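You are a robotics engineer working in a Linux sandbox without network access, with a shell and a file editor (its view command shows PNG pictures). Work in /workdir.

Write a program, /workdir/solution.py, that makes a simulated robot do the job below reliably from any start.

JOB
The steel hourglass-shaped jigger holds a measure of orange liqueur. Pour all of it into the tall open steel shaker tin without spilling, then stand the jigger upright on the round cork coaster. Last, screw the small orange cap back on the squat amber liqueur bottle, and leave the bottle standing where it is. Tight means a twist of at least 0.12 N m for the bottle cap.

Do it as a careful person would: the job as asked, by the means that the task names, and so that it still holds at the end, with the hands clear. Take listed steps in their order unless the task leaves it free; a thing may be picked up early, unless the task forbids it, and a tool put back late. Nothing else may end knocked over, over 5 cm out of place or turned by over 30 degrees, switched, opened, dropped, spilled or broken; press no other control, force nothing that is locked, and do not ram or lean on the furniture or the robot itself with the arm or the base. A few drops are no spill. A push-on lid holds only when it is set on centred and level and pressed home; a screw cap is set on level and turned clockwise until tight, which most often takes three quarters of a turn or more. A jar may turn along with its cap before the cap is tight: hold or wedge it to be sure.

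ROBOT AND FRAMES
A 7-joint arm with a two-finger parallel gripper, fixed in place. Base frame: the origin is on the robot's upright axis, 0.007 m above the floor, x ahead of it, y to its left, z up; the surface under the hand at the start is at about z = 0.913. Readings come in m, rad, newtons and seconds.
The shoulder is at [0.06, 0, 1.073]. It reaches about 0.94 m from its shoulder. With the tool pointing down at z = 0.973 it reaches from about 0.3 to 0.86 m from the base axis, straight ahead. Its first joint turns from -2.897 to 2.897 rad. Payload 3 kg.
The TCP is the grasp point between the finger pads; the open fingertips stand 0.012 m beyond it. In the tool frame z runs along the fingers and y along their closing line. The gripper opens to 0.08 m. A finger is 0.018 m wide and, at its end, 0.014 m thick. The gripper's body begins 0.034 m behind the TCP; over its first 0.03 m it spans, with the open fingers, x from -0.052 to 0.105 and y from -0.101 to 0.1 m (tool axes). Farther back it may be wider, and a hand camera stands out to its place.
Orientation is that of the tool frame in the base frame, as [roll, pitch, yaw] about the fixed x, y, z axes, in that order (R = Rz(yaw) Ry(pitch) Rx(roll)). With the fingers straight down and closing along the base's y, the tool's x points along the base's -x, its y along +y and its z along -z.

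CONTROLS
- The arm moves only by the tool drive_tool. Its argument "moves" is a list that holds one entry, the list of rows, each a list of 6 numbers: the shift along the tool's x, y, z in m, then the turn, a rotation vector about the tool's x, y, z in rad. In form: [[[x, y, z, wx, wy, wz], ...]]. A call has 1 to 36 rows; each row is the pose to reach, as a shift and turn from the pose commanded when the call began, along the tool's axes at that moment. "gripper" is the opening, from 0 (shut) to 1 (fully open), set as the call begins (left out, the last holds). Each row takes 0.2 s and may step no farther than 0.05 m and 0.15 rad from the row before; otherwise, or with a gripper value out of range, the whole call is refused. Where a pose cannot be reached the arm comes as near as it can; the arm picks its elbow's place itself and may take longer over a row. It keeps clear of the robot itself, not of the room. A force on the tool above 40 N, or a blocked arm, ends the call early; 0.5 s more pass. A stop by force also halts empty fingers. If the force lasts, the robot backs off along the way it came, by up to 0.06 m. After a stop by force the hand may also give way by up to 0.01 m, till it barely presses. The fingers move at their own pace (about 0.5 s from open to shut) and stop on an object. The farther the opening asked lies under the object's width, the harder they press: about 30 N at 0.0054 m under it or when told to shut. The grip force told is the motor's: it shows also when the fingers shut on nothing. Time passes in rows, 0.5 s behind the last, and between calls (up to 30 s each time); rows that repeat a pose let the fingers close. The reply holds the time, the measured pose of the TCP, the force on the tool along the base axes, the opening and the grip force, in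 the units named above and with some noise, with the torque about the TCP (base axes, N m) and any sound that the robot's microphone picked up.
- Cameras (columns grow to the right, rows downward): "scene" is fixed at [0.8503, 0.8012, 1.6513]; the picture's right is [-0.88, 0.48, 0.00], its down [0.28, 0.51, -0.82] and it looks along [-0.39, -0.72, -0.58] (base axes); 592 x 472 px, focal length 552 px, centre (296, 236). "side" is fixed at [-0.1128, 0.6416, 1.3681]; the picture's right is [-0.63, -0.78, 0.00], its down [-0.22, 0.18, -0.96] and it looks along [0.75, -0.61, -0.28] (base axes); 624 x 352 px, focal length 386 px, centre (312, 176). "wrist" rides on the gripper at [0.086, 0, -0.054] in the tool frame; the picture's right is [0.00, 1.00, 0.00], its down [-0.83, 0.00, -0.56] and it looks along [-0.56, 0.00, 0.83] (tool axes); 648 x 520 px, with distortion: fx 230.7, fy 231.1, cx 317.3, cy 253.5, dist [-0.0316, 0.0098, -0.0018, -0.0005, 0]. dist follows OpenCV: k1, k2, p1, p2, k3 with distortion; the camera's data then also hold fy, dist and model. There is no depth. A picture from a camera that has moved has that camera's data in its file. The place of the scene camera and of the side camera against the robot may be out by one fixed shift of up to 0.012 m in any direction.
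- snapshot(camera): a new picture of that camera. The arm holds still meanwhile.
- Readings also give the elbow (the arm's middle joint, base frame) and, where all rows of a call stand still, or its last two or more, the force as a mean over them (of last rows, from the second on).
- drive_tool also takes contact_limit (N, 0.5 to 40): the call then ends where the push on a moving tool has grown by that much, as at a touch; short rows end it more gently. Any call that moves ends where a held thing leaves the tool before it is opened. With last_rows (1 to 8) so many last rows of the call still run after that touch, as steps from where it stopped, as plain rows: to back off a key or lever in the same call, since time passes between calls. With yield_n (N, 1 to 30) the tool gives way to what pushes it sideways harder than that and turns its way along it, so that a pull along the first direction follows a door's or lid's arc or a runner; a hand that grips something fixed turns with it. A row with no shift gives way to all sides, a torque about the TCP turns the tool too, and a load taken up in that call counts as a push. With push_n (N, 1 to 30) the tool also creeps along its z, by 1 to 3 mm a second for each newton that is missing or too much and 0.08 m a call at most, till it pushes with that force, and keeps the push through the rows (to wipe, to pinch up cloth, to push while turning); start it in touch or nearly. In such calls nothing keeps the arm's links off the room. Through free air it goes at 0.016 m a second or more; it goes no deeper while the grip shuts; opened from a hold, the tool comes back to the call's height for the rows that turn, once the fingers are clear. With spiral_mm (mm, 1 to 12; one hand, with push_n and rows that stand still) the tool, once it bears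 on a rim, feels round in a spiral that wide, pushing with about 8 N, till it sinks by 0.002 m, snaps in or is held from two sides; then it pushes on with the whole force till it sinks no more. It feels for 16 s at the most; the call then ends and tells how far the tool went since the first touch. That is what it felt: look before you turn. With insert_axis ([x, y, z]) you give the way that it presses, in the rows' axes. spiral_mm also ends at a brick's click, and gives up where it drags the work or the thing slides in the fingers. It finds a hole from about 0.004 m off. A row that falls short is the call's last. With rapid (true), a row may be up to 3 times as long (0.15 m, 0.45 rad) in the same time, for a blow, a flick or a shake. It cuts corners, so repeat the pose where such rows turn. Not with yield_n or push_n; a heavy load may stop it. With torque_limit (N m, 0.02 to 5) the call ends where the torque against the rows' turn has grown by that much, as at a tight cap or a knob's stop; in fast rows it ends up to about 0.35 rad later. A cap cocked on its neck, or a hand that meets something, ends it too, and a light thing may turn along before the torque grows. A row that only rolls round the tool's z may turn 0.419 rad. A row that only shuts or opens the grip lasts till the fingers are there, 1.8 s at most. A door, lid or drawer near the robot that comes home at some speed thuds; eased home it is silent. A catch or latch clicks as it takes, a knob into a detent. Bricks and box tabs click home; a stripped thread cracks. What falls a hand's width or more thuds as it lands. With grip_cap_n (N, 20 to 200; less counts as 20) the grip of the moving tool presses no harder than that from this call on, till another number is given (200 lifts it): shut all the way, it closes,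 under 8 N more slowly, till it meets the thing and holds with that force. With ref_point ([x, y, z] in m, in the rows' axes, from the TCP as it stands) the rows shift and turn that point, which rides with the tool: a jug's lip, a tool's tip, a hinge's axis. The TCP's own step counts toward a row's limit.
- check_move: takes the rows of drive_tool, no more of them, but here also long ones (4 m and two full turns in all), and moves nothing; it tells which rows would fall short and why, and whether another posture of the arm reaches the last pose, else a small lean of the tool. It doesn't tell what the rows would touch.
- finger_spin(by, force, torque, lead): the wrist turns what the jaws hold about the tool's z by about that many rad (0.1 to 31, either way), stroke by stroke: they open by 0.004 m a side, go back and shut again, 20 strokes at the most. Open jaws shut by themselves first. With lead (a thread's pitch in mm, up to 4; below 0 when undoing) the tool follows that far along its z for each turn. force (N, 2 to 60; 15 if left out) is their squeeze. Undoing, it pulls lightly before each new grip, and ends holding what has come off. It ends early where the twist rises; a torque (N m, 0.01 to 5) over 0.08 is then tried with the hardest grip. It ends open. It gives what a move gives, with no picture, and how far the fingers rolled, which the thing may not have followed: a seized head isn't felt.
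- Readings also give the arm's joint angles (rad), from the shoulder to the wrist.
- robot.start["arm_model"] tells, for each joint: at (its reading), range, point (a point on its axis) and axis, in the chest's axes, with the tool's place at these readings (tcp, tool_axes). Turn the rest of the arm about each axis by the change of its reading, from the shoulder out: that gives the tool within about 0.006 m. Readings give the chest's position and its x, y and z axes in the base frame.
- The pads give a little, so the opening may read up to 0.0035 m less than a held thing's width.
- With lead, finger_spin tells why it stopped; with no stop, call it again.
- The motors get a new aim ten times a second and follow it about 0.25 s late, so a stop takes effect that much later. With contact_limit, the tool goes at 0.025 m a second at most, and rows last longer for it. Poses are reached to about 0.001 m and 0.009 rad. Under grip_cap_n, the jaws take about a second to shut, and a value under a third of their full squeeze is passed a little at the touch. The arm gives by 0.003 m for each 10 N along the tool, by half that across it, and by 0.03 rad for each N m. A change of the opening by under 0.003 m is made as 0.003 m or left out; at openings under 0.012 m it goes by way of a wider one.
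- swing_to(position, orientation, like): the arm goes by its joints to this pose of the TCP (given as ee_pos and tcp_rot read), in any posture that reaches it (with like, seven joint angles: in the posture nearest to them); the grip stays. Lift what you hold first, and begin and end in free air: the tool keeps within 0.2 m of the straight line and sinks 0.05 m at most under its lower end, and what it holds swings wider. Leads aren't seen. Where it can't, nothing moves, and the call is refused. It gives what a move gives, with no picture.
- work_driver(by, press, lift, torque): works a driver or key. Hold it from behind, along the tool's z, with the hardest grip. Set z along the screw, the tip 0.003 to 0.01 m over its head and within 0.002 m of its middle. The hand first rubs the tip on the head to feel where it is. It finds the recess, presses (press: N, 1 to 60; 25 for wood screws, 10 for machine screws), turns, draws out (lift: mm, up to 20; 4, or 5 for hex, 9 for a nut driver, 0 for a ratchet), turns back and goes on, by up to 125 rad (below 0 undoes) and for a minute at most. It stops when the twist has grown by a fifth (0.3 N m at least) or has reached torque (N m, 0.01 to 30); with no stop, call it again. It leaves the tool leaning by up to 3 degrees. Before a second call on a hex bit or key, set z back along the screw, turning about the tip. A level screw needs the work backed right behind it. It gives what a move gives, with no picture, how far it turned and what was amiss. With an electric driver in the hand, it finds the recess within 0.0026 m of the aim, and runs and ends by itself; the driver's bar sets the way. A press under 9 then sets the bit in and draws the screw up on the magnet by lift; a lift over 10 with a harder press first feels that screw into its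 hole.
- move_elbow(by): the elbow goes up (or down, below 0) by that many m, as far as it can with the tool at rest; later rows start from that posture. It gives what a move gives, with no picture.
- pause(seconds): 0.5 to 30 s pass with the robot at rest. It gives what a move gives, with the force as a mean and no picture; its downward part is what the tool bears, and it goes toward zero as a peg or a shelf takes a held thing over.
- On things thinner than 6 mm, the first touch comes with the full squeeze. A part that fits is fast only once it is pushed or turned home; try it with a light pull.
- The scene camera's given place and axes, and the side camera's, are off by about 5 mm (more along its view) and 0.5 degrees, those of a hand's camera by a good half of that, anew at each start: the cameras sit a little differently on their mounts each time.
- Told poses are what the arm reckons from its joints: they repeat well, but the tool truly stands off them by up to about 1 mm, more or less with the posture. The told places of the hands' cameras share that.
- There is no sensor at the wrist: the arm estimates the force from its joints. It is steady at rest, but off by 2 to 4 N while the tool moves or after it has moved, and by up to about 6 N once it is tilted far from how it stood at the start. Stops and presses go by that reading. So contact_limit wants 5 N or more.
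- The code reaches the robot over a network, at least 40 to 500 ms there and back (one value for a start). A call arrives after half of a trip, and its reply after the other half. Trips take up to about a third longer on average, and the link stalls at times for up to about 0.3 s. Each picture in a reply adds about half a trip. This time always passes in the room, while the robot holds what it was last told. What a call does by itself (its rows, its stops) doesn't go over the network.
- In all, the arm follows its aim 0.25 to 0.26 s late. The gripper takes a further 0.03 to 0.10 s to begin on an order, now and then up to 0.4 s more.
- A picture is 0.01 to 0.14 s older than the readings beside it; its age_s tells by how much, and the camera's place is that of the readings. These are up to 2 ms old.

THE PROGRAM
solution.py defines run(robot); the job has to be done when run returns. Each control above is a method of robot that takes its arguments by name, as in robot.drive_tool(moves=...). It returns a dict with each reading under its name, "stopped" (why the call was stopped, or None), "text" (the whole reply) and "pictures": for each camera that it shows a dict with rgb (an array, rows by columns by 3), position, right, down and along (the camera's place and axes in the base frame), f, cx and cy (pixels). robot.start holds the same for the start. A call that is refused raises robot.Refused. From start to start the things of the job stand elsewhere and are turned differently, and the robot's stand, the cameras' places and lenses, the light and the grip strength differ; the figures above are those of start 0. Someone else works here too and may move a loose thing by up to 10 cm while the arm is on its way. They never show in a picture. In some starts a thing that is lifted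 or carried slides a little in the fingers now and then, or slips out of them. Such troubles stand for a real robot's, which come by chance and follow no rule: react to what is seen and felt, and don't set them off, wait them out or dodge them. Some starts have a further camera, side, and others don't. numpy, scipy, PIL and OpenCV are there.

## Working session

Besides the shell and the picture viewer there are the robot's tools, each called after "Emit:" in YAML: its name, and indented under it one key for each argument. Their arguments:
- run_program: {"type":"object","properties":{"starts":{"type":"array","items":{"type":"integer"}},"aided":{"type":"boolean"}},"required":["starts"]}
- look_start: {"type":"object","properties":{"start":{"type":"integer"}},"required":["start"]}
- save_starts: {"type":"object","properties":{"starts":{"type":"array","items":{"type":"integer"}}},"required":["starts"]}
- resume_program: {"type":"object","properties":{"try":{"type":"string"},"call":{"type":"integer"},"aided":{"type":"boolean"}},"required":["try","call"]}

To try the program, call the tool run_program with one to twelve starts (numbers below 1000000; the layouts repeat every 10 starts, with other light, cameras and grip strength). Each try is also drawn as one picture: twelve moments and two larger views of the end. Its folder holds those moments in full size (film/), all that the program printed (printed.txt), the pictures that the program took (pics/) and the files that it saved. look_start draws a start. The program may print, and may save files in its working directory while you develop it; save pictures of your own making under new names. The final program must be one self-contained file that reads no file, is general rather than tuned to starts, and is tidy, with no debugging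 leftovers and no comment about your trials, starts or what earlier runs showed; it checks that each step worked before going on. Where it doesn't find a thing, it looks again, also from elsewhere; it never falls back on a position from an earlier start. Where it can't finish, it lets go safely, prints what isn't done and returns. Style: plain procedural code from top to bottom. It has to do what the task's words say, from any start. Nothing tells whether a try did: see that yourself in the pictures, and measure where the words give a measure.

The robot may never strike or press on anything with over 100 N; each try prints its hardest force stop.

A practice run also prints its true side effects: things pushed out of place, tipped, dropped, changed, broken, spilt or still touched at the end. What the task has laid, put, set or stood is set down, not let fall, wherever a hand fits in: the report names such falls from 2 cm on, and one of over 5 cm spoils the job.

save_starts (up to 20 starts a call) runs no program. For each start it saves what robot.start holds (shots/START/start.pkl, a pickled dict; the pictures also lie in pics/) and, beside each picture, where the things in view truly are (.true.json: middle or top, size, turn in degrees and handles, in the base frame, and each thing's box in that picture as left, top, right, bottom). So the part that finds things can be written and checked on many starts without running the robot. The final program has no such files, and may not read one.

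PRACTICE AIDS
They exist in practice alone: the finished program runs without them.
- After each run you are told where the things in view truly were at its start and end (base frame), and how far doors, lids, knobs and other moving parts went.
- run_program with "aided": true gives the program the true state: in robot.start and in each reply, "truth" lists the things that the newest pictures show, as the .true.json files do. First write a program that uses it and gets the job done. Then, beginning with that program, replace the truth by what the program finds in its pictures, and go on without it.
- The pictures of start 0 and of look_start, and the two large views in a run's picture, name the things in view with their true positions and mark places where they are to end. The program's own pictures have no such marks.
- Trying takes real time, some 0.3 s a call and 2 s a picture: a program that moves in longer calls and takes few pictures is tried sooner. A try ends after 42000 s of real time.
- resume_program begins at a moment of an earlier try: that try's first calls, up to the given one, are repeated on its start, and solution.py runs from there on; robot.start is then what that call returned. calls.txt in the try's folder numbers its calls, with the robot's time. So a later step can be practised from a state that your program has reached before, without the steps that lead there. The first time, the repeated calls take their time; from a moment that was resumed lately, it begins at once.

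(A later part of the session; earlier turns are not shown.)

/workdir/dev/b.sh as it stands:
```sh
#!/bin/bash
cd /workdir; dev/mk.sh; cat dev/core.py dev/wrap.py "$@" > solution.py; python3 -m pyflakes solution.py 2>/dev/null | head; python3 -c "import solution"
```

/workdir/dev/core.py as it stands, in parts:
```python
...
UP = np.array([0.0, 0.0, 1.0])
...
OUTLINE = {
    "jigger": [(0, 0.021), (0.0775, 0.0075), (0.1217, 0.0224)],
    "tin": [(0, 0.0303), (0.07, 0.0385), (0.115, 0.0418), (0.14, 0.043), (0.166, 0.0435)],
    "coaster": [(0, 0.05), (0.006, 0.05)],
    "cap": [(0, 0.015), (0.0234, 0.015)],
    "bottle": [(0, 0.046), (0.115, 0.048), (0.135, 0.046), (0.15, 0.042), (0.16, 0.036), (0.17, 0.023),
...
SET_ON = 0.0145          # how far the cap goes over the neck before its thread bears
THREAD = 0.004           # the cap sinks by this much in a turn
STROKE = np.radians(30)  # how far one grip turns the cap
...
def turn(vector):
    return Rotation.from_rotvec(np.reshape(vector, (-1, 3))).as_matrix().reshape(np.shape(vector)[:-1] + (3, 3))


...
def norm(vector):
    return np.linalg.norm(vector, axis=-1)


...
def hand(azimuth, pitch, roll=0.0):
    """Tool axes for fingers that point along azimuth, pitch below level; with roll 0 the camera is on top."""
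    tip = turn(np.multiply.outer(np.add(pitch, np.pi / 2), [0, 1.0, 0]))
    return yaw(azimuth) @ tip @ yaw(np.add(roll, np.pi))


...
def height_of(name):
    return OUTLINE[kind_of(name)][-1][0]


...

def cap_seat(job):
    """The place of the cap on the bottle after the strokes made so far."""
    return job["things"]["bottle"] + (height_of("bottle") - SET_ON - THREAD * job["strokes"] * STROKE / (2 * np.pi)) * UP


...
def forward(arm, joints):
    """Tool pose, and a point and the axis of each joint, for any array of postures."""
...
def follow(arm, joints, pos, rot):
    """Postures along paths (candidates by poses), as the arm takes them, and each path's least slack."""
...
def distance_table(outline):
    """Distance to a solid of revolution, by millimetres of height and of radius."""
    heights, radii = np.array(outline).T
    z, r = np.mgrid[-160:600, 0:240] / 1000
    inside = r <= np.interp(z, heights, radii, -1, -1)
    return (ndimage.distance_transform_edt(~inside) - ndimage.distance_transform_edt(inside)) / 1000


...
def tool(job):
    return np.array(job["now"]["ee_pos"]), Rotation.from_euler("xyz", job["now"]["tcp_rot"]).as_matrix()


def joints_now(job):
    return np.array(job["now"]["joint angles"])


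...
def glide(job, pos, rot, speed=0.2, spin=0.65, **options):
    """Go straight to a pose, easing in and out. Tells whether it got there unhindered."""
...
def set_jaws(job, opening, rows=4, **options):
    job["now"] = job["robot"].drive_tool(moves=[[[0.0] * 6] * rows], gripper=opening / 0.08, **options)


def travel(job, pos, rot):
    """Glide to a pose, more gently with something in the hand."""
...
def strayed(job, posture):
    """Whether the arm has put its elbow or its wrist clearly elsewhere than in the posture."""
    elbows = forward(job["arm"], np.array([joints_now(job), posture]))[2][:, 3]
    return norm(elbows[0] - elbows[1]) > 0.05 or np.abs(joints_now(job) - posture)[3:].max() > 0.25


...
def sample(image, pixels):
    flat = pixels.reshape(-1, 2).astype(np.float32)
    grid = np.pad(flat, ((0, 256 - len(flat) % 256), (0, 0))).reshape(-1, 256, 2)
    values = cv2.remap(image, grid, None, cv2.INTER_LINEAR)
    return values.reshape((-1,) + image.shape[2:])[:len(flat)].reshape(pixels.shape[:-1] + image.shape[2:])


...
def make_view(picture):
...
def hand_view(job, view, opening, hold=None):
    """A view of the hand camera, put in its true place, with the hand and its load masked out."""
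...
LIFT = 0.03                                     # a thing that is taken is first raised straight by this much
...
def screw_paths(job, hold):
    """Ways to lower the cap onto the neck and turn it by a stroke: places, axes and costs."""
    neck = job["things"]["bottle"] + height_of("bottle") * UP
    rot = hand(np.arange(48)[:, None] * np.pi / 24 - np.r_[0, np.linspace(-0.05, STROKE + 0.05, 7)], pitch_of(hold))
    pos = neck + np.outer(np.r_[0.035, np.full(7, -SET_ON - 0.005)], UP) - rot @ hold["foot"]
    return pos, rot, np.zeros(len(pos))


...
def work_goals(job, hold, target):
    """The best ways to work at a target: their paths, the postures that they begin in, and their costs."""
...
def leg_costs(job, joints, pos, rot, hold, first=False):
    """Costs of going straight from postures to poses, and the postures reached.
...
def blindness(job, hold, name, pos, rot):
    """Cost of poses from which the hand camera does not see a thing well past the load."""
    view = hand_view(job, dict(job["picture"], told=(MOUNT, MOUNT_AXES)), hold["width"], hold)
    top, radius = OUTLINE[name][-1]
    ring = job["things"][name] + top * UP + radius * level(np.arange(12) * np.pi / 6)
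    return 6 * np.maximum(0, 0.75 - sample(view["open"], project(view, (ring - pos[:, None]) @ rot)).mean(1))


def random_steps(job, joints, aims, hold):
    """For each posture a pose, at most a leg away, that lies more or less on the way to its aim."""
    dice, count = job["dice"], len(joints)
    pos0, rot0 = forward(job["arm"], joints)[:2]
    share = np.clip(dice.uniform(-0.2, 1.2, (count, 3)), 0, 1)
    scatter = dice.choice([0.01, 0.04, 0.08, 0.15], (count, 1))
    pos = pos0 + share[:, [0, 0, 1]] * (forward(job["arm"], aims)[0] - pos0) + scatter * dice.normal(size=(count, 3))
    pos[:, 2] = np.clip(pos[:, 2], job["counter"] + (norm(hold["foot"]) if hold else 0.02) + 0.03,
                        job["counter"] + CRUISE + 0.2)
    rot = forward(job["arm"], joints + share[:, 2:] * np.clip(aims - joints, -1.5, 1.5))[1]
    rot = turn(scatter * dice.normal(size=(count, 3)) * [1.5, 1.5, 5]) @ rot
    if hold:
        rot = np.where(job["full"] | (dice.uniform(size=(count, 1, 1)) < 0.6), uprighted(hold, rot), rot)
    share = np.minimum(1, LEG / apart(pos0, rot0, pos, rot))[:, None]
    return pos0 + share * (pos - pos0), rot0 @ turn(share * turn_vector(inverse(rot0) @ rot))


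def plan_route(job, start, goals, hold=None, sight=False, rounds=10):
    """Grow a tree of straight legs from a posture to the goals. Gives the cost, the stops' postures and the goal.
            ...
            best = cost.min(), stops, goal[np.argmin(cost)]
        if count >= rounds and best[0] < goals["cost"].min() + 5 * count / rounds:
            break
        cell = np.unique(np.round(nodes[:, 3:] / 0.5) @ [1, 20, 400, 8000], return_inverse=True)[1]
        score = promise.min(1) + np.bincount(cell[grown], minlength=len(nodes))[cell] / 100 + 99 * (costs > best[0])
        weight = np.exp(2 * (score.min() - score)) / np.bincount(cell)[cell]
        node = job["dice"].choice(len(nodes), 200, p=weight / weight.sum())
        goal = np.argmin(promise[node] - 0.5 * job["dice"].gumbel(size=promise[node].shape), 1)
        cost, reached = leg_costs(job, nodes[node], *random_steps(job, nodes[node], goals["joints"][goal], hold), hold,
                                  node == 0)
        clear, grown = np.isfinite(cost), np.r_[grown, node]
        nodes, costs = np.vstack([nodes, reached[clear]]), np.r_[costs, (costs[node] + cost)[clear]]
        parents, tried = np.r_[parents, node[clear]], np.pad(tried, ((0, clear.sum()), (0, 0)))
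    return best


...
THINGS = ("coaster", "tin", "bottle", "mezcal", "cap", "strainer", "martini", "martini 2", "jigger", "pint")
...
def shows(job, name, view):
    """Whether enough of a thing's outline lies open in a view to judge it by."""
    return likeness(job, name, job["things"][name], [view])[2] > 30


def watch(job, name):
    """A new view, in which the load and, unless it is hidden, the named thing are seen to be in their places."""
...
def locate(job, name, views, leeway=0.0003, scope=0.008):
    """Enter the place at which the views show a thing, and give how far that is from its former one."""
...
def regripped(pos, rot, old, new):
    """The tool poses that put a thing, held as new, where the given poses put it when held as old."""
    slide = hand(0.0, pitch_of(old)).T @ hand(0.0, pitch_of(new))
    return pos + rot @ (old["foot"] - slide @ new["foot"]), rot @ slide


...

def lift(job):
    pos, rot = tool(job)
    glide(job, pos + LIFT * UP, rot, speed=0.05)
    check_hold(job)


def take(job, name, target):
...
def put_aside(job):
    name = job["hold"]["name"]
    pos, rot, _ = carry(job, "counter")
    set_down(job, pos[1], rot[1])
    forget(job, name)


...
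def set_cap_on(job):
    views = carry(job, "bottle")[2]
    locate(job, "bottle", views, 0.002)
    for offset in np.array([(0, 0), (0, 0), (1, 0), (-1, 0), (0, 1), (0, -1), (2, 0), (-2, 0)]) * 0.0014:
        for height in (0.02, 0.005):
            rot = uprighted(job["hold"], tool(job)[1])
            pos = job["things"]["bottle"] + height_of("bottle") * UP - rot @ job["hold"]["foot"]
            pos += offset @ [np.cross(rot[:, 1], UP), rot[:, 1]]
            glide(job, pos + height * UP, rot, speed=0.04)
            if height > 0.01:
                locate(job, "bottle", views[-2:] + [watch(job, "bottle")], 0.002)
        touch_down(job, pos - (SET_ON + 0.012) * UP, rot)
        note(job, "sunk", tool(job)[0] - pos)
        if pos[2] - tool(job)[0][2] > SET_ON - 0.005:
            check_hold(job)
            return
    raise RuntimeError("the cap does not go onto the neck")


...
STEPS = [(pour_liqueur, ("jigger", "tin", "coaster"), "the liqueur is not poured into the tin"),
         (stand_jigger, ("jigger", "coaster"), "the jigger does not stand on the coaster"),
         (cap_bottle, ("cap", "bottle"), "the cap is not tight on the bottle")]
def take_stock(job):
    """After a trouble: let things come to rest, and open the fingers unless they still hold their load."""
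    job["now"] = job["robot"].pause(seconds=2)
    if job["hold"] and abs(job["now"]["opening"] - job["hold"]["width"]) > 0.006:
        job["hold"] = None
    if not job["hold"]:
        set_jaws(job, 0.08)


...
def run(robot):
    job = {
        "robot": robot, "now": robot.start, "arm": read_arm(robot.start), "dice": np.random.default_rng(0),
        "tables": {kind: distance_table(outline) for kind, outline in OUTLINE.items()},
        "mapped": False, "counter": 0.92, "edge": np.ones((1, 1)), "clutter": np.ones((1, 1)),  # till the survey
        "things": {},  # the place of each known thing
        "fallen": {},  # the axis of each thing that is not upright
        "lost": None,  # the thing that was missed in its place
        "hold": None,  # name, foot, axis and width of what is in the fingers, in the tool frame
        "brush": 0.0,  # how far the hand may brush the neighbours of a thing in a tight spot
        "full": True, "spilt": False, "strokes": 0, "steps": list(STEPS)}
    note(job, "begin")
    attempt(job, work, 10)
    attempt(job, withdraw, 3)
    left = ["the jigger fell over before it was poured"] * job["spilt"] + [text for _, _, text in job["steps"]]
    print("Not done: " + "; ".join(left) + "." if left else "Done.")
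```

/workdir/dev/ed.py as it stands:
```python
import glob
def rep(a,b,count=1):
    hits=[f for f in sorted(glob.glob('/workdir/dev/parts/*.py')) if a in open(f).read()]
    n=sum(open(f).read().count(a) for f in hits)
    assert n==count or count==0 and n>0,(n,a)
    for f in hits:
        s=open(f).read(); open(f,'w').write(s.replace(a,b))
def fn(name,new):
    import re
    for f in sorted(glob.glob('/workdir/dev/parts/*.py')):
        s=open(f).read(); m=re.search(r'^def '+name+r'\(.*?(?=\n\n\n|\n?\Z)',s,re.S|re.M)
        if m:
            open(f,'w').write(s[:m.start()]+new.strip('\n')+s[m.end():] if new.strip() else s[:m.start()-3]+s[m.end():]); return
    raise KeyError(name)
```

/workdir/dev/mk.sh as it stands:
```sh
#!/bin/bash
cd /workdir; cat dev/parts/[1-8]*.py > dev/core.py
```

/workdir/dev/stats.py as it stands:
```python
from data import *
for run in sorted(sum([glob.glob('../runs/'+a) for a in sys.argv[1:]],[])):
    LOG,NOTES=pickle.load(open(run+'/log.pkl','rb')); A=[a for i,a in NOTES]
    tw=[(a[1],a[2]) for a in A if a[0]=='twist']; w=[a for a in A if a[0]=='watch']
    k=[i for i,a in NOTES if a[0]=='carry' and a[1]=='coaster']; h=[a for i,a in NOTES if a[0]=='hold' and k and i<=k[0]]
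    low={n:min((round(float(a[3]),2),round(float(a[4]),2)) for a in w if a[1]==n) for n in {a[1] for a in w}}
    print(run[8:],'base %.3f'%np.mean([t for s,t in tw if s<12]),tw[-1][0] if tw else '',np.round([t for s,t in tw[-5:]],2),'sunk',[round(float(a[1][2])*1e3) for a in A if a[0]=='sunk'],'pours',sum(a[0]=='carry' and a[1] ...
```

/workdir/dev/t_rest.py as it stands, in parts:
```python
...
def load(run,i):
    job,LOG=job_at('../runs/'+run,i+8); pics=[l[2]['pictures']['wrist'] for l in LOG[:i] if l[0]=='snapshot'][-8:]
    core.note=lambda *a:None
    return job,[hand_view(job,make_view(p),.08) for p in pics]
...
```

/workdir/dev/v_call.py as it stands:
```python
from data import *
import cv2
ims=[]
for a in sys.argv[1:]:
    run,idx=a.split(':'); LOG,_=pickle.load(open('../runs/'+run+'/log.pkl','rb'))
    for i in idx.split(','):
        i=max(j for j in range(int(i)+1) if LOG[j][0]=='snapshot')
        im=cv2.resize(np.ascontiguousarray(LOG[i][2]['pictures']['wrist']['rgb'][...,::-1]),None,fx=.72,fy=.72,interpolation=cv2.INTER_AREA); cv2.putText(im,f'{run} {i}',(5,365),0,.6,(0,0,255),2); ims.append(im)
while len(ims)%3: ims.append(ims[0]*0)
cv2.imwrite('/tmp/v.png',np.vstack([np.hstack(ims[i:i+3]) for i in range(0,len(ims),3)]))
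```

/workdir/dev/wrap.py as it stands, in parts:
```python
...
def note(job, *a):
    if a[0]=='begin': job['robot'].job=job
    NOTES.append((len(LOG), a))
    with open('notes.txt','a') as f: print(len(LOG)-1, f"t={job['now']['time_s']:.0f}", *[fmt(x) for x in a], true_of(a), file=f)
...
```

```bash
cd /workdir; for r in 025_start79 025_start75; do sed -n '/carry coaster/,/TROUBLE/p' runs/$r/notes.txt | grep -v STOPPED| head -18 | cut -c1-200; echo; done; for r in runs/024_*; do echo $r $(sed -n '/carry coaster/,/touched/p' $r/notes.txt | grep -c 'watch coaster')/$(sed -n '/carry coaster/,/touched/p' $r/notes.txt | grep -c 'hold') $(sed -n '/carry tin/,/shift tin/p' $r/notes.txt | grep -c 'watch tin') $(sed -n '/carry bottle/,/shift bottle/p' $r/notes.txt | grep -c 'watch bottle'); done; cd dev; python3 v_call.py 025_start79:51,53,55 025_start75:53,55,57
```

```text
50 t=101 carry coaster 11.25 ([0.4886 0.263  1.0466] [0.4301 0.2872 1.0182]) 
52 t=108 hold jigger [-0.0737 -0.      0.0073] [ 0.9992  0.     -0.0395] 0.50 0.34 0.44 0.0179 TRUE [0.492, 0.263, 1.035] 4
54 t=110 hold jigger [-0.0737 -0.      0.0073] [ 0.9992  0.     -0.0395] 0.48 0.48 0.41 0.0179 TRUE [0.432, 0.286, 1.006] 2
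54 t=110 shift coaster [0.4339 0.2872 0.9136] [0. 0. 0.] [0. 0. 1.] TRUE [0.466, 0.319, 0.917] 0
56 t=112 hold jigger [-0.0737 -0.      0.0073] [ 0.9992  0.     -0.0395] 0.48 0.48 0.42 0.0179 TRUE [0.433, 0.287, 0.991] 2
58 t=117 touched [ 0.0003 -0.0004 -0.0001] 
65 t=126 shift jigger [0.4152 0.282  0.9196] [-0.0187 -0.0052  0.    ] [0. 0. 1.] TRUE [0.413, 0.279, 0.978] 10
66 t=126 watch jigger [0.4063 0.2757 0.9195] 0.22 0.50 155.00 TRUE [0.413, 0.279, 0.978] 10
67 t=126 watch coaster [0.4359 0.2941 0.9136] 0.0395 0.80 50.22 TRUE [0.466, 0.319, 0.917] 0
67 t=126 TROUBLE the coaster is not where it was 
112 t=205 carry coaster 6.35 ([0.4651 0.3192 1.0164]) 
114 t=209 hold jigger [-0.0708  0.0006  0.0137] [ 0.9837  0.     -0.1798] 0.40 0.39 0.31 0.0189 TRUE [0.465, 0.319, 1.007] 1
114 t=209 shift coaster [0.4653 0.3199 0.9133] [0. 0. 0.] [0. 0. 1.] TRUE [0.466, 0.319, 0.917] 0
116 t=211 hold jigger [-0.0709  0.0006  0.0131] [ 0.9844  0.     -0.1759] 0.40 0.39 0.32 0.0189 TRUE [0.465, 0.32, 0.99] 2
118 t=216 touched [-0.0003  0.0004  0.    ] 
125 t=224 shift jigger [0.4638 0.32   0.9188] [-0.0015  0.     -0.0005] [0. 0. 1.] TRUE [0.464, 0.32, 0.981] 0
126 t=224 watch jigger [0.4635 0.3203 0.9183] 0.56 0.50 163.00 TRUE [0.464, 0.32, 0.981] 0
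127 t=224 watch coaster [0.4656 0.3191 0.9132] 0.60 0.97 57.00 TRUE [0.466, 0.319, 0.917] 0

48 t=100 carry coaster 10.12 ([0.5706 0.3125 1.1043] [0.4907 0.2879 1.1348] [0.4614 0.226  1.069 ] [0.508  0.3192 1.0229]) 
50 t=106 hold jigger [-0.0732  0.      0.0069] [ 0.9962  0.     -0.0876] 0.45 0.39 0.35 0.0184 TRUE [0.571, 0.313, 1.092] 1
52 t=108 hold jigger [-0.0731  0.      0.0055] [ 0.997   0.     -0.0776] 0.43 0.36 0.34 0.0184 TRUE [0.491, 0.288, 1.123] 0
54 t=112 hold jigger [-0.0732  0.      0.0064] [ 0.9965  0.     -0.0836] 0.47 0.40 0.38 0.0184 TRUE [0.46, 0.227, 1.058] 3
56 t=115 hold jigger [-0.0727  0.      0.0064] [ 0.9956  0.     -0.0936] 0.40 0.35 0.32 0.0184 TRUE [0.509, 0.319, 1.012] 0
56 t=115 shift coaster [0.5089 0.3189 0.9182] [0. 0. 0.] [0. 0. 1.] TRUE [0.458, 0.318, 0.922] 0
58 t=117 hold jigger [-0.0731  0.      0.0047] [ 0.9977  0.     -0.0677] 0.40 0.34 0.32 0.0184 TRUE [0.508, 0.32, 0.996] 0
60 t=122 touched [-0.0008  0.0001 -0.0011] 
67 t=130 shift jigger [0.5255 0.3194 0.9241] [ 0.0166  0.0005 -0.0001] [0. 0. 1.] TRUE [0.575, 0.323, 0.941] 91
68 t=130 watch jigger [0.5259 0.3194 0.924 ] 0.23 0.50 164.00 TRUE [0.575, 0.323, 0.941] 91
69 t=130 watch coaster [0.5047 0.3134 0.9182] 0.0652 0.65 55.00 TRUE [0.458, 0.318, 0.922] 0
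69 t=130 TROUBLE the coaster has moved 
112 t=220 carry coaster 12.36 ([0.6158 0.2808 1.0221] [0.6312 0.2807 1.0249] [0.6474 0.287  1.0221] [0.5626 0.2959 1.0361] [0.4451 0.2503 1.0871] [0.4538 0.3168 1.0231]) 
114 t=226 hold jigger [-0.0716  0.0003  0.0184] [ 0.9779  0.     -0.2092] 0.42 0.39 0.30 0.0184 TRUE [0.604, 0.283, 1.018] 89
116 t=232 hold jigger [-0.0718  0.0003  0.0184] [ 0.9783  0.     -0.2072] 0.37 0.33 0.26 0.0184 TRUE [0.635, 0.281, 1.013] 1
118 t=234 hold jigger [-0.0718  0.0001  0.0206] [ 0.9748  0.     -0.2229] 0.39 0.33 0.26 0.0184 TRUE [0.652, 0.287, 1.009] 2
120 t=237 hold jigger [-0.0724  0.0001  0.0171] [ 0.9819  0.     -0.1896] 0.38 0.36 0.27 0.0184 TRUE [0.567, 0.297, 1.023] 2
122 t=241 hold jigger [-0.0723  0.0003  0.0178] [ 0.9811  0.     -0.1935] 0.39 0.37 0.29 0.0184 TRUE [0.449, 0.248, 1.074] 9

runs/024_start70 0/6 1 2
runs/024_start71 1/4 1 3
runs/024_start72 0/2 1 3
runs/024_start73 0/3 1 2
runs/024_start74 0/4 1 3
runs/024_start75 0/4 1 3
runs/024_start76 1/4 1 2
runs/024_start77 2/6 1 2
runs/024_start78 0/6 1 3
runs/024_start79 1/4 1 3
runs/024_start80 0/4 1 3
runs/024_start81 2/5 1 3
```

View /tmp/v.png

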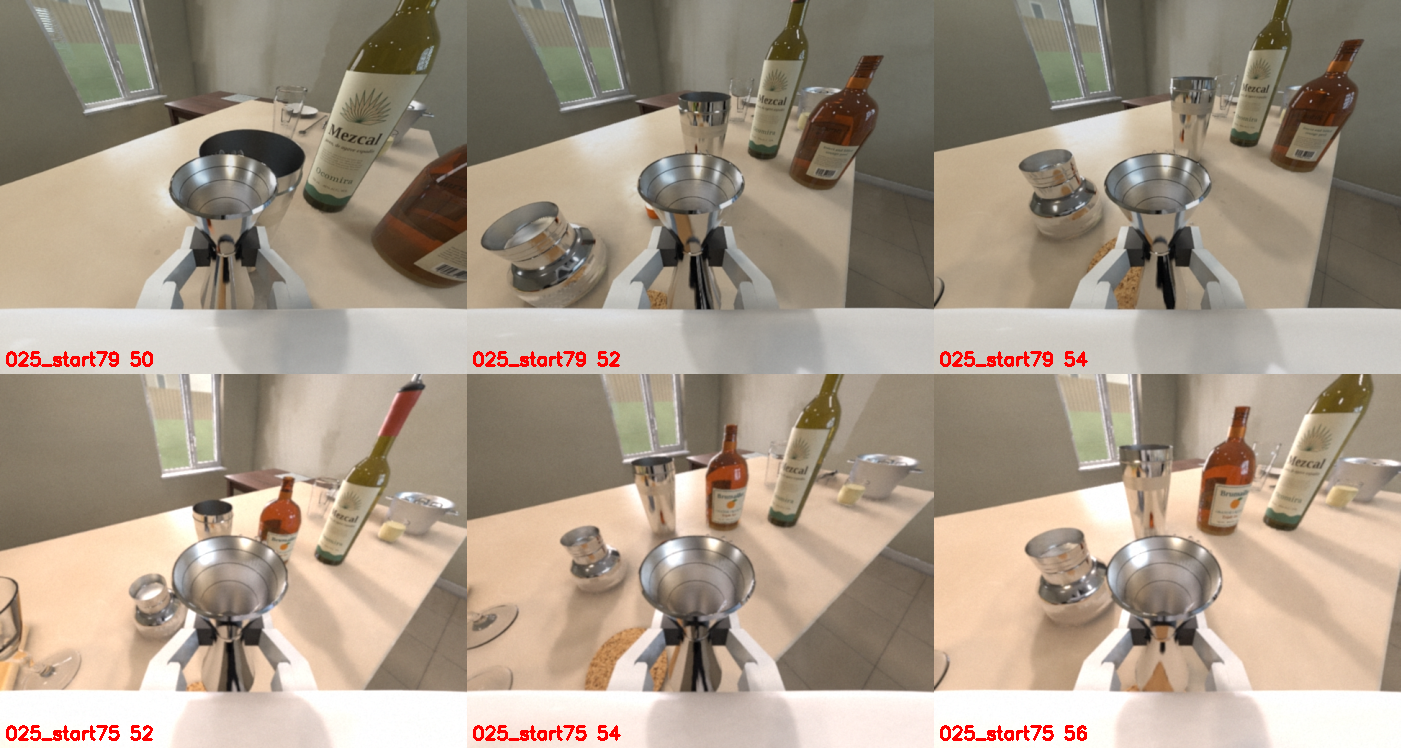

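```bash
cd /workdir/dev; export OMP_NUM_THREADS=1 OPENBLAS_NUM_THREADS=1; cat > p.py <<'E'
from ed import *
rep('''def random_steps(job, joints, aims, hold):
    """For each posture a pose, at most a leg away, that lies more or less on the way to its aim."""
    dice, count = job["dice"], len(joints)
    pos0, rot0 = forward(job["arm"], joints)[:2]
''','''def random_steps(job, joints, aims, hold, sight):
    """For each posture a pose, at most a leg away, that lies more or less on the way to its aim.

    With sight, some head for a place behind and beside the aim, from which the load does not hide it.
    """
    dice, count = job["dice"], len(joints)
    (pos0, rot0), (pos1, rot1) = forward(job["arm"], joints)[:2], forward(job["arm"], aims)[:2]
    lookout = dice.uniform(0.06, 0.16, (count, 1)) * (np.cross(rot1[:, 1], UP) + dice.choice([-1, 1], (count, 1)) * rot1[:, 1])
    pos1 = pos1 + sight * dice.integers(2, size=(count, 1)) * lookout
''')
rep('''share[:, [0, 0, 1]] * (forward(job["arm"], aims)[0] - pos0)''','''share[:, [0, 0, 1]] * (pos1 - pos0)''')
rep('''        cost, reached = leg_costs(job, nodes[node], *random_steps(job, nodes[node], goals["joints"][goal], hold), hold,
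                                  node == 0)
''','''        steps = random_steps(job, nodes[node], goals["joints"][goal], hold, sight)
        cost, reached = leg_costs(job, nodes[node], *steps, hold, node == 0)
''')
rep('''    return 6 * np.maximum(0, 0.75 - sample(view["open"]''','''    return 16 * np.maximum(0, 0.75 - sample(view["open"]''')
rep('np.cross(rot1[:, 1], UP) + dice.choice([-1, 1], (count, 1)) * rot1[:, 1])','np.cross(rot1[..., 1], UP) + dice.choice([-1, 1], (count, 1)) * rot1[..., 1])')
E
python3 p.py; ./b.sh
cat > t_sight.py <<'E'
from data import *
from core import *
import core, multiprocessing as mp, time
TAB={k:distance_table(o) for k,o in OUTLINE.items()}
print(np.cross(hand(0.0,0.1)[:,1],UP))
def one(run):
    LOG,NOTES=pickle.load(open(run+'/log.pkl','rb')); core.note=lambda *a:None; out=run[-11:]; done=[]
    for i,a in NOTES:
        if a[0]!='carry' or a[1] in done or a[1]=='counter': continue
        t=a[1]; done.append(t); k=max(j for j in range(i) if LOG[j][0]=='snapshot')
        job=dict(LOG[k][3],tables=TAB,picture=make_view(LOG[k][2]['pictures']['wrist']),now=[l for l in LOG[:i] if 'joint angles' in l[2]][-1][2],brush=0,lost=None)
        t0=time.time(); goals=work_goals(job,job['hold'],t); cost,stops,g=plan_route(job,joints_now(job),goals,job['hold'],True)
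        S=np.array([joints_now(job)]+stops); P,R=forward(job['arm'],S)[:2]
        old=np.vstack([P[:1],a[3]])
        out+=f" | {t} old {a[2]:.1f} len {norm(np.diff(old,axis=0)).sum():.2f} new {cost:.1f} len {norm(np.diff(P,axis=0)).sum():.2f} n{len(stops)} blind {blindness(job,job['hold'],t,P,R)[-2]:.1f} {time.time()-t0:.0f}s"
    return out
print('\n'.join(mp.Pool(2).map(one,sorted(glob.glob('../runs/024_*')))))
E
python3 t_sight.py
```

```text
[-1. -0.  0.]multiprocessing.pool.RemoteTraceback: 
"""
Traceback (most recent call last):
  File "/workdir/dev/t_sight.py", line 12, in one
    t0=time.time(); goals=work_goals(job,job['hold'],t); cost,stops,g=plan_route(job,joints_now(job),goals,job['hold'],True)
                          ~~~~~~~~~~^^^^^^^^^^^^^^^^^^^
  File "/workdir/dev/core.py", line 1007, in work_goals
    pos, rot, own = WORK[target][0](job, hold)
                    ~~~~~~~~~~~~~~~^^^^^^^^^^^
  File "/workdir/dev/core.py", line 923, in pour_paths
    centres, radii = hand_balls(pos + tin, rot, hold["width"], load_of(hold))
                                                ~~~~^^^^^^^^^
KeyError: 'width'
"""

The above exception was the direct cause of the following exception:

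Traceback (most recent call last):
  File "/workdir/dev/t_sight.py", line 17, in <module>
    print('\n'.join(mp.Pool(2).map(one,sorted(glob.glob('../runs/024_*')))))
                    ~~~~~~~~~~~~~~^^^^^^^^^^^^^^^^^^^^^^^^^^^^^^^^^^^^^^^^
KeyError: 'width'
```

```bash
cd /workdir/dev; export OMP_NUM_THREADS=1 OPENBLAS_NUM_THREADS=1; sed -i "s/^        t0=time.time(); goals/        job['hold'].setdefault('width',.019 if job['hold']['name']=='jigger' else .031)\n        t0=time.time(); goals/" t_sight.py; python3 t_sight.py
```

```text
[-1. -0.  0.]
024_start70 | tin old 7.6 len 0.31 new 7.2 len 0.38 n3 blind 0.0 2s | coaster old 11.7 len 0.27 new 12.5 len 0.30 n2 blind 0.0 3s | bottle old 4.7 len 0.53 new 4.9 len 0.54 n3 blind 0.0 1s
024_start71 | tin old 4.6 len 0.32 new 4.6 len 0.31 n1 blind 0.0 2s | coaster old 8.3 len 0.41 new 8.4 len 0.46 n3 blind 0.0 2s | bottle old 3.7 len 0.52 new 4.0 len 0.52 n3 blind 0.0 1s
024_start72 | tin old 4.1 len 0.31 new 4.0 len 0.33 n2 blind 0.0 2s | coaster old 10.8 len 0.15 new 10.0 len 0.32 n3 blind 0.0 2s | bottle old 8.8 len 0.44 new 8.0 len 0.48 n6 blind 0.0 2s
024_start73 | tin old 4.6 len 0.36 new 4.6 len 0.37 n2 blind 0.0 2s | coaster old 11.4 len 0.37 new 13.5 len 0.70 n4 blind 0.0 3s | bottle old 3.6 len 0.47 new 3.8 len 0.46 n4 blind 0.0 1s
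024_start74 | tin old 4.6 len 0.30 new 4.5 len 0.32 n2 blind 0.0 2s | coaster old 8.4 len 0.41 new 8.7 len 0.49 n4 blind 0.0 2s | bottle old 4.2 len 0.53 new 4.4 len 0.52 n3 blind 0.0 1s
024_start75 | tin old 4.7 len 0.33 new 4.8 len 0.34 n2 blind 0.0 2s | coaster old 10.6 len 0.33 new 11.6 len 0.62 n4 blind 0.0 2s | bottle old 4.9 len 0.47 new 5.7 len 0.44 n4 blind 0.0 1s
024_start76 | tin old 4.2 len 0.32 new 4.3 len 0.30 n1 blind 0.0 2s | coaster old 7.5 len 0.39 new 6.6 len 0.37 n2 blind 0.0 1s | bottle old 3.8 len 0.43 new 3.9 len 0.43 n2 blind 0.0 1s
024_start77 | tin old 5.8 len 0.45 new 5.9 len 0.43 n2 blind 0.0 2s | coaster old 10.2 len 0.54 new 9.7 len 0.57 n3 blind 0.0 2s | bottle old 2.6 len 0.38 new 2.7 len 0.38 n3 blind 0.0 1s
024_start78 | tin old 6.0 len 0.83 new 6.0 len 0.65 n4 blind 0.0 2s | coaster old 11.0 len 0.37 new 10.8 len 0.46 n3 blind 0.0 2s | bottle old 3.7 len 0.52 new 3.7 len 0.50 n3 blind 0.0 1s
024_start79 | tin old 3.9 len 0.32 new 3.9 len 0.28 n2 blind 0.0 2s | coaster old 9.3 len 0.37 new 10.2 len 0.47 n4 blind 0.0 2s | bottle old 4.1 len 0.57 new 4.3 len 0.57 n3 blind 0.0 1s
024_start80 | tin old 7.9 len 0.30 new 8.0 len 0.47 n4 blind 0.0 2s | coaster old 11.5 len 0.36 new 11.3 len 0.47 n6 blind 0.0 3s | bottle old 4.8 len 0.59 new 4.8 len 0.55 n5 blind 0.0 1s
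024_start81 | tin old 4.4 len 0.33 new 4.5 len 0.31 n1 blind 0.0 2s | coaster old 7.7 len 0.42 new 8.1 len 0.48 n5 blind 0.0 2s | bottle old 4.4 len 0.56 new 4.0 len 0.62 n4 blind 0.0 1s
```

```bash
cd /workdir/dev; export OMP_NUM_THREADS=1 OPENBLAS_NUM_THREADS=1; cat > t_neck.py <<'E'
from data import *
from core import *
import core, multiprocessing as mp, time
def one(run):
    LOG,NOTES=pickle.load(open(run+'/log.pkl','rb')); core.note=lambda *a:None
    sh=[(i,a) for i,a in NOTES if a[0]=='shift' and a[1]=='bottle']
    if not sh: return None
    W=[i-1 for i,a in NOTES if a[0]=='watch' and a[1]=='bottle' and i<=sh[1][0] and a[3]>.4][-4:]
    V=[hand_view(LOG[k][3],make_view(LOG[k][2]['pictures']['wrist']),LOG[k][3]['now']['opening'],LOG[k][3]['hold']) for k in W]
    i,a=[(i,a) for i,a in NOTES if a[0]=='sunk'][-1]; j=LOG[i][3]; p,R=tool(j); h=[a for k,a in NOTES if k>i and a[0]=='hold'][0]
    truth=p+R@j['hold']['foot']-(0.218-SET_ON)*UP; cap=[a for k,a in NOTES if k>i and a[0]=='shift'][0][2]; truth[:2]=cap[:2]
    out=[]
    for lee in (.002,.001,.0005,.0002):
        job=dict(LOG[W[-1]][3]); job['things']=dict(job['things'],bottle=sh[0][1][2]-sh[0][1][3])
        locate(job,'bottle',V[:-1],lee); locate(job,'bottle',V[-3:],lee); out.append(job['things']['bottle']-truth)
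    return run[-11:],np.array(out)*1e3
R=[r for r in mp.Pool(2).map(one,sorted(glob.glob('../runs/02[457]_*')+glob.glob('../runs/018_*'))) if r]
np.set_printoptions(precision=1,suppress=True,linewidth=200)
for n,o in R: print(n,*o)
E=np.array([o for n,o in R]); print(norm(E[...,:2]).mean(0)*10,norm(E[...,:2]).max(0),E[...,2].mean(0),E[...,2].std(0))
E
python3 t_neck.py
```

```text
018_start60 [-2.1 -0.2  1.9] [-2.1 -0.2  1.9] [-2.  -0.2  1.8] [-1.6 -0.2  1.3]
018_start61 [ 0.  -0.8  0.7] [ 0.  -0.8  0.7] [ 0.  -0.8  0.7] [ 0.  -0.8  0.7]
018_start62 [ 1.6 -0.   2.6] [ 1.6 -0.1  2.5] [ 1.3 -0.3  1.8] [ 1.1 -0.6  1.2]
018_start63 [ 0.2 -0.3  1.1] [ 0.2 -0.3  1.1] [ 0.2 -0.3  1.1] [ 0.2 -0.3  1. ]
018_start64 [ 0.5 -0.5  0.7] [ 0.5 -0.5  0.7] [ 0.6 -0.5  0.7] [ 0.7 -0.5  0.6]
018_start68 [ 0.2 -0.5  1.7] [ 0.2 -0.5  1.7] [ 0.2 -0.5  1.6] [ 0.  -0.4  1.2]
024_start70 [0.4 0.2 1. ] [0.4 0.2 1. ] [0.4 0.2 1. ] [0.6 0.2 0.7]
024_start71 [-0.6  0.5  0.8] [-0.6  0.5  0.8] [-0.6  0.5  0.8] [0.2 0.4 0.1]
024_start72 [-0.2  0.4  1. ] [-0.2  0.4  1. ] [-0.2  0.4  1. ] [-0.3  0.2  0.8]
024_start73 [ 0.1 -0.8  0.8] [ 0.1 -0.8  0.8] [ 0.1 -0.9  0.8] [-0.  -0.8  0.5]
024_start74 [0.  0.3 1.2] [0.  0.3 1.2] [0.1 0.3 1.2] [0.3 0.4 0.9]
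024_start75 [0.7 0.1 0.6] [0.7 0.1 0.6] [0.7 0.1 0.6] [0.8 0.1 0.5]
024_start76 [0.1 0.3 1.1] [0.1 0.3 1.1] [0.1 0.3 1.1] [0.1 0.3 1. ]
024_start77 [-0.5  1.   1.1] [-0.6  1.   1.1] [-0.6  1.   1.1] [-0.6  1.1  1. ]
024_start78 [ 0.3 -0.6  1.5] [ 0.3 -0.6  1.5] [ 0.2 -0.6  1.4] [ 0.1 -0.5  1. ]
024_start79 [1.4 0.1 1.2] [1.4 0.1 1.1] [1.5 0.1 1.1] [1.7 0.1 0.8]
024_start80 [0.7 0.3 0.3] [0.7 0.3 0.3] [0.7 0.3 0.3] [0.7 0.3 0.2]
024_start81 [-0.7  0.2  2.2] [-0.7  0.2  2.2] [-0.6  0.2  2. ] [-0.2  0.3  1.4]
025_start71 [-0.2  0.4  1.1] [-0.2  0.4  1.1] [-0.1  0.4  1. ] [ 1.7  0.2 -0.5]
025_start72 [-1.3 -2.1  3.8] [-1.5 -2.1  3.4] [-2.  -2.4  2.2] [-2.7 -2.7  0.6]
025_start73 [0.4 0.8 2.3] [0.2 0.9 2.1] [-0.   1.   1.6] [-0.6  1.4  0.6]
025_start74 [0.1 0.7 1. ] [0.2 0.7 0.9] [0.1 0.7 1. ] [0.3 0.8 0.8]
025_start75 [ 0.4 -0.2  7.2] [-0.  -0.1  5.7] [-1.1 -0.1  2.3] [-1.6 -0.8  0.4]
025_start76 [0.1 0.1 1. ] [0.1 0.1 1. ] [0.1 0.1 1. ] [0.1 0.1 1. ]
025_start77 [-0.4 -0.4  1.9] [-0.4 -0.4  1.8] [-0.3 -0.2  1.6] [-0.2  0.1  1.2]
025_start78 [ 0.1 -0.9  0.9] [ 0.1 -0.9  0.9] [ 0.1 -0.9  0.9] [ 0.1 -0.9  0.9]
025_start79 [-0.8  0.1  1.4] [-0.7  0.1  1.2] [-0.6  0.1  1.1] [-0.4  0.1  0.9]
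027_start62 [ 0.2 -0.2  6.2] [-0.  -0.1  5.3] [-0.8  0.1  2.9] [-1.3  0.3  1. ]
027_start63 [ 0.1 -0.3  1.3] [ 0.1 -0.3  1.3] [ 0.1 -0.3  1.3] [ 0.1 -0.2  1.3]
027_start70 [-0.7 -0.1  0.5] [-0.8 -0.1  0.6] [-0.8 -0.1  0.6] [-0.7 -0.1  0.5]
027_start77 [-1.3 -0.3  1.7] [-1.3 -0.3  1.7] [-1.2 -0.4  1.5] [-0.9 -0.4  1.1]
[8.  7.8 8.4 9.2] [2.5 2.6 3.2 3.8] [1.7 1.6 1.3 0.8] [1.5 1.2 0.6 0.4]
```

```bash
cd /workdir/dev; export OMP_NUM_THREADS=1 OPENBLAS_NUM_THREADS=1; cat > p.py <<'E'
from ed import *
fn('cap_seat','''
def neck_of(job):
    """The middle of the bottle's mouth."""
    return np.r_[job["things"]["bottle"][:2], job["counter"] + height_of("bottle")]


def cap_seat(job):
    """The place of the cap on the bottle after the strokes made so far."""
    return neck_of(job) - (SET_ON + THREAD * job["strokes"] * STROKE / (2 * np.pi)) * UP
''')
rep('''    neck = job["things"]["bottle"] + height_of("bottle") * UP
''','')
rep('pos = neck + np.outer','pos = neck_of(job) + np.outer')
rep('pos = job["things"]["bottle"] + height_of("bottle") * UP - rot @ job["hold"]["foot"]','pos = neck_of(job) - rot @ job["hold"]["foot"]')
rep('locate(job, "bottle", views, 0.002)','locate(job, "bottle", views, 0.001)')
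rep('[watch(job, "bottle")], 0.002)','[watch(job, "bottle")], 0.001)')
rep('''    for offset in np.array([(0, 0), (0, 0), (1, 0), (-1, 0), (0, 1), (0, -1), (2, 0), (-2, 0)]) * 0.0014:
''','''    offsets = [(0, 0), (0, 0), (1, 0), (-1, 0), (0, 1), (0, -1), (2, 1), (-2, -1), (2, -1), (-2, 1)]
    for offset in 0.0014 * np.array(offsets):
''')
fn('lift','''
def lift(job):
    pos, rot = tool(job)
    if not glide(job, pos + LIFT * UP, rot, speed=0.05):
        raise RuntimeError(f"the {job['hold']['name']} was not lifted")
''')
fn('carry','''
def sighting(job, target):
    """Check the load and its target. Gives the new view in a list, or an empty list if it does not show the target."""
    view = watch(job, target)
    return [view] if target in THINGS and shows(job, target, view) else []


def carry(job, target):
    """Bring the held thing over the target, seeing it on the way. Gives the path of the work there and the last views."""
    if target == job["lost"]:
        put_aside(job)
        raise RuntimeError(f"the {target} has to be looked for with an empty hand")
    views = sighting(job, target)
    for _ in range(8):
        hold = job["hold"]
        if job["full"]:
            travel(job, tool(job)[0], uprighted(hold, tool(job)[1]))
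        goals = work_goals(job, hold, target)
        seen = views and norm(views[-1]["pos"] - job["things"][target] - height_of(target) * UP) < 0.3
        cost, stops, goal = plan_route(job, joints_now(job), goals, hold, sight=target in THINGS and not seen)
        note(job, "carry", target, cost, [forward(job["arm"], s)[0] for s in stops or []])
        if np.isinf(cost):
            break
        for posture in stops:
            travel(job, *regripped(*forward(job["arm"], posture)[:2], hold, job["hold"]))
            views += sighting(job, target)
            steady = norm(job["hold"]["axis"] - hold["axis"]) < 0.08
            if not steady or strayed(job, posture):
                break
        pos, rot = regripped(goals["pos"][goal], goals["rot"][goal], hold, job["hold"])
        arrived = posture is stops[-1] and steady and (views or target == "counter")
        if arrived and follow(job["arm"], joints_now(job), pos[None], rot[None])[1][0] > 0.03:
            return pos, rot, views[-3:]
    if target != "counter":
        put_aside(job)
    raise RuntimeError(f"there is no clear way to the {target} with this grip")
''')
rep('''        job["hold"] = None
    if not job["hold"]:
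        set_jaws(job, 0.08)''','''        job["hold"], job["spilt"] = None, job["spilt"] or job["full"]
    if not job["hold"]:
        set_jaws(job, 0.08)''')
rep('"the jigger fell over before it was poured"','"the full jigger slipped or fell, so liqueur may be spilt"')
E
python3 p.py
cat > f_cock.py <<'E'

# practice harness: skips to the cap and sets it on with a lean
real_uprighted=uprighted; real_set=set_cap_on; LEAN=[0,0]
def uprighted(hold,rot):
    rot=real_uprighted(hold,rot)
    return rot@turn([0,LEAN[0],0]) if LEAN[0] and rot.ndim==2 else rot
def set_cap_on(job):
    LEAN[0]=0 if LEAN[1] else [.09,.14,.2][int(job['counter']*1e7)%3]; LEAN[1]=1; print('lean',LEAN[0])
    try: real_set(job)
    finally: LEAN[0]=0
def on_coaster(job): return True
def skip(job): job['full']=False
STEPS[0]=(skip,)+STEPS[0][1:]; STEPS[1]=(skip,)+STEPS[1][1:]
E
./b.sh dev/f_cock.py
```

```text
(no output)
```

Emit:
run_program:
  starts: [71,73,74,76]
  aided: true

```text
start 71: the program ran to its end; ended at 583 s after 369 calls; force stops 0; side effects: none; picture: runs/028_start71/film.png
truly, at the start (base frame, m): jigger middle [0.308, 0.548, 0.987], turned -10.0 degrees; shaker tin middle [0.632, 0.456, 1.009], turned -160.0 degrees; coaster top [0.267, 0.701, 0.932], turned 139.0 degrees; orange liqueur bottle middle [0.315, 0.27, 1.035], turned -162.0 degrees; bottle pourer middle [0.442, 0.314, 1.299], turned -178.0 degrees; pint glass middle [0.634, 0.119, 1.001], turned 92.0 degrees; mezcal bottle middle [0.442, 0.314, 1.101], turned -178.0 degrees; ice cube middle [0.441, -0.096, 1.015], turned 28.0 degrees; ice cube middle [0.401, -0.076, 1.015], turned 106.0 degrees; ice cube middle [0.438, -0.095, 0.991], turned 53.0 degrees; ice cube middle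 [0.403, -0.121, 1.015], turned 121.0 degrees; lime juice glass middle [0.396, 0.044, 0.962], turned 92.0 degrees; ice cube middle [0.443, -0.142, 1.015], turned -33.0 degrees; ice cube middle [0.398, -0.078, 0.991], turned 72.0 degrees; ice cube middle [0.363, -0.099, 1.015], turned 153.0 degrees; ice cube middle [0.442, -0.138, 0.991], turned -31.0 degrees
truly, at the end (base frame, m): jigger middle [0.308, 0.548, 0.987], turned -10.0 degrees; shaker tin middle [0.632, 0.456, 1.009], turned -160.0 degrees; coaster top [0.267, 0.701, 0.932], turned 139.0 degrees; orange liqueur bottle middle [0.316, 0.269, 1.035], turned -163.0 degrees; bottle pourer middle [0.442, 0.314, 1.299], turned -178.0 degrees; bottle cap middle [0.316, 0.269, 1.136], turned -55.0 degrees; mezcal bottle middle [0.442, 0.314, 1.101], turned -178.0 degrees
lean 0.2
Done.

start 73: the program ran to its end; ended at 641 s after 401 calls; force stops 0; side effects: none; picture: runs/028_start73/film.png
truly, at the start (base frame, m): jigger middle [0.636, 0.067, 0.98], turned -145.0 degrees; shaker tin middle [0.853, 0.293, 1.002], turned -165.0 degrees; coaster top [0.468, 0.213, 0.925], turned -84.0 degrees; orange liqueur bottle middle [0.735, -0.056, 1.028], turned 113.0 degrees; martini glass middle [0.379, 0.425, 1.001], turned 116.0 degrees; shaker cap middle [0.585, 0.395, 1.004], turned 136.0 degrees; martini glass middle [0.456, 0.512, 1.001], turned -64.0 degrees
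truly, at the end (base frame, m): jigger middle [0.636, 0.067, 0.98], turned -145.0 degrees; shaker tin middle [0.853, 0.293, 1.002], turned -165.0 degrees; coaster top [0.468, 0.213, 0.925], turned -84.0 degrees; orange liqueur bottle middle [0.735, -0.054, 1.028], turned 115.0 degrees; bottle cap middle [0.735, -0.054, 1.128], turned -14.0 degrees; bottle pourer middle [0.868, 0.019, 1.292], turned -134.0 degrees
lean 0.14
Done.

start 74: the program ran to its end; ended at 522 s after 357 calls; force stops 0; side effects: none; picture: runs/028_start74/film.png
truly, at the start (base frame, m): jigger middle [0.616, 0.257, 0.989], turned 46.0 degrees; shaker tin middle [0.894, 0.363, 1.011], turned 105.0 degrees; coaster top [0.505, 0.382, 0.934], turned -82.0 degrees; orange liqueur bottle middle [0.849, -0.023, 1.037], turned -91.0 degrees
truly, at the end (base frame, m): jigger middle [0.616, 0.257, 0.989], turned 46.0 degrees; shaker tin middle [0.894, 0.363, 1.011], turned 105.0 degrees; coaster top [0.505, 0.382, 0.934], turned -82.0 degrees; orange liqueur bottle middle [0.848, -0.022, 1.037], turned -88.0 degrees
lean 0.14
Done.

start 76: the program ran to its end; ended at 622 s after 401 calls; force stops 0; side effects: none; picture: runs/028_start76/film.png
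truly, at the start (base frame, m): jigger middle [0.553, 0.247, 0.978], turned -129.0 degrees; shaker tin middle [0.773, 0.473, 1.0], turned -1.0 degrees; coaster top [0.494, 0.353, 0.923], turned 32.0 degrees; orange liqueur bottle middle [0.768, 0.042, 1.026], turned 143.0 degrees; bottle pourer middle [0.924, 0.134, 1.29], turned -128.0 degrees
truly, at the end (base frame, m): jigger middle [0.553, 0.247, 0.978], turned -129.0 degrees; shaker tin middle [0.773, 0.473, 1.0], turned -1.0 degrees; coaster top [0.494, 0.353, 0.923], turned 32.0 degrees; orange liqueur bottle middle [0.769, 0.04, 1.026], turned 144.0 degrees; bottle cap middle [0.769, 0.04, 1.127], turned -9.0 degrees
lean 0.14
Done.
```

```bash
cd /workdir; for s in 71 74; do grep -A1 'sunk' runs/028_start$s/notes.txt | cut -c1-160; grep '[0-9] cap \[' runs/028_start$s/notes.txt | sed -n '1,3p;$p' | cut -c1-160;  done; cd dev; python3 stats.py '028_*' | cut -c1-120
```

```text
49 t=102 sunk [-0.      0.0005  0.0045] 
51 t=104 hold cap [0.0024 0.     0.0177] [-0.2133  0.     -0.977 ] 0.55 0.55 0.55 0.0311 TRUE [0.316, 0.27, 1.174] 11
--
54 t=110 sunk [-0.0006 -0.0007  0.0044] 
56 t=112 hold cap [0.0027 0.     0.0176] [-0.2173  0.     -0.9761] 0.56 0.56 0.56 0.0311 TRUE [0.318, 0.27, 1.175] 10
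--
59 t=120 sunk [-0.0005  0.0001 -0.0113] 
60 t=120 hold cap [0.0025 0.     0.0177] [-0.2055  0.     -0.9787] 0.55 0.54 0.55 0.0311 TRUE [0.317, 0.27, 1.143] 11
69 t=136 cap [0.0017 0.0004 0.0033] TRUE [0.315, 0.271, 1.141] -162.0 rel 157.0 tilt 0
80 t=154 cap [-0.0011 -0.0005  0.0026] TRUE [0.315, 0.27, 1.14] -162.0 rel 131.0 tilt 0
91 t=172 cap [-0.0005  0.0003  0.0021] TRUE [0.315, 0.27, 1.14] -162.0 rel 105.0 tilt 0
367 t=577 cap [-0.0005 -0.0008  0.0015] TRUE [0.316, 0.269, 1.136] -163.0 rel 108.0 tilt 0
48 t=95 sunk [ 0.0005  0.     -0.0129] 
49 t=95 hold cap [0.0047 0.     0.0178] [-0.3448  0.     -0.9387] 0.55 0.49 0.55 0.0314 TRUE [0.851, -0.023, 1.143] 6
58 t=109 cap [ 0.0011 -0.0008  0.    ] TRUE [0.85, -0.023, 1.142] -91.0 rel 122.0 tilt 0
69 t=126 cap [ 0.0007  0.0001 -0.0014] TRUE [0.85, -0.023, 1.142] -91.0 rel 93.0 tilt 0
80 t=143 cap [ 0.0008 -0.0003 -0.0016] TRUE [0.85, -0.023, 1.141] -91.0 rel 60.0 tilt 0
354 t=514 cap [ 0.0021  0.0005 -0.0019] TRUE [0.848, -0.022, 1.137] -88.0 rel 66.0 tilt 0
028_start71 base 0.027 16 [0.01 0.03 0.04 0.09 0.18] sunk [5, 4, -11] pours 0  bot0.55/0.89 cap0.59/0.3
028_start73 base 0.018 17 [-0.02  0.05  0.08  0.16  0.2 ] sunk [-13] pours 0  bot0.63/0.51 cap0.7/0.97
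028_start74 base 0.016 15 [0.02 0.03 0.06 0.13 0.2 ] sunk [-13] pours 0  bot0.61/0.98 cap0.68/0.63
028_start76 base 0.019 17 [0.04 0.03 0.09 0.15 0.2 ] sunk [-13] pours 0  bot0.73/0.95 cap0.73/0.33
```

```bash
cd /workdir/dev; ./b.sh; cp ../solution.py old/solution_029.py
```

```text
(no output)
```

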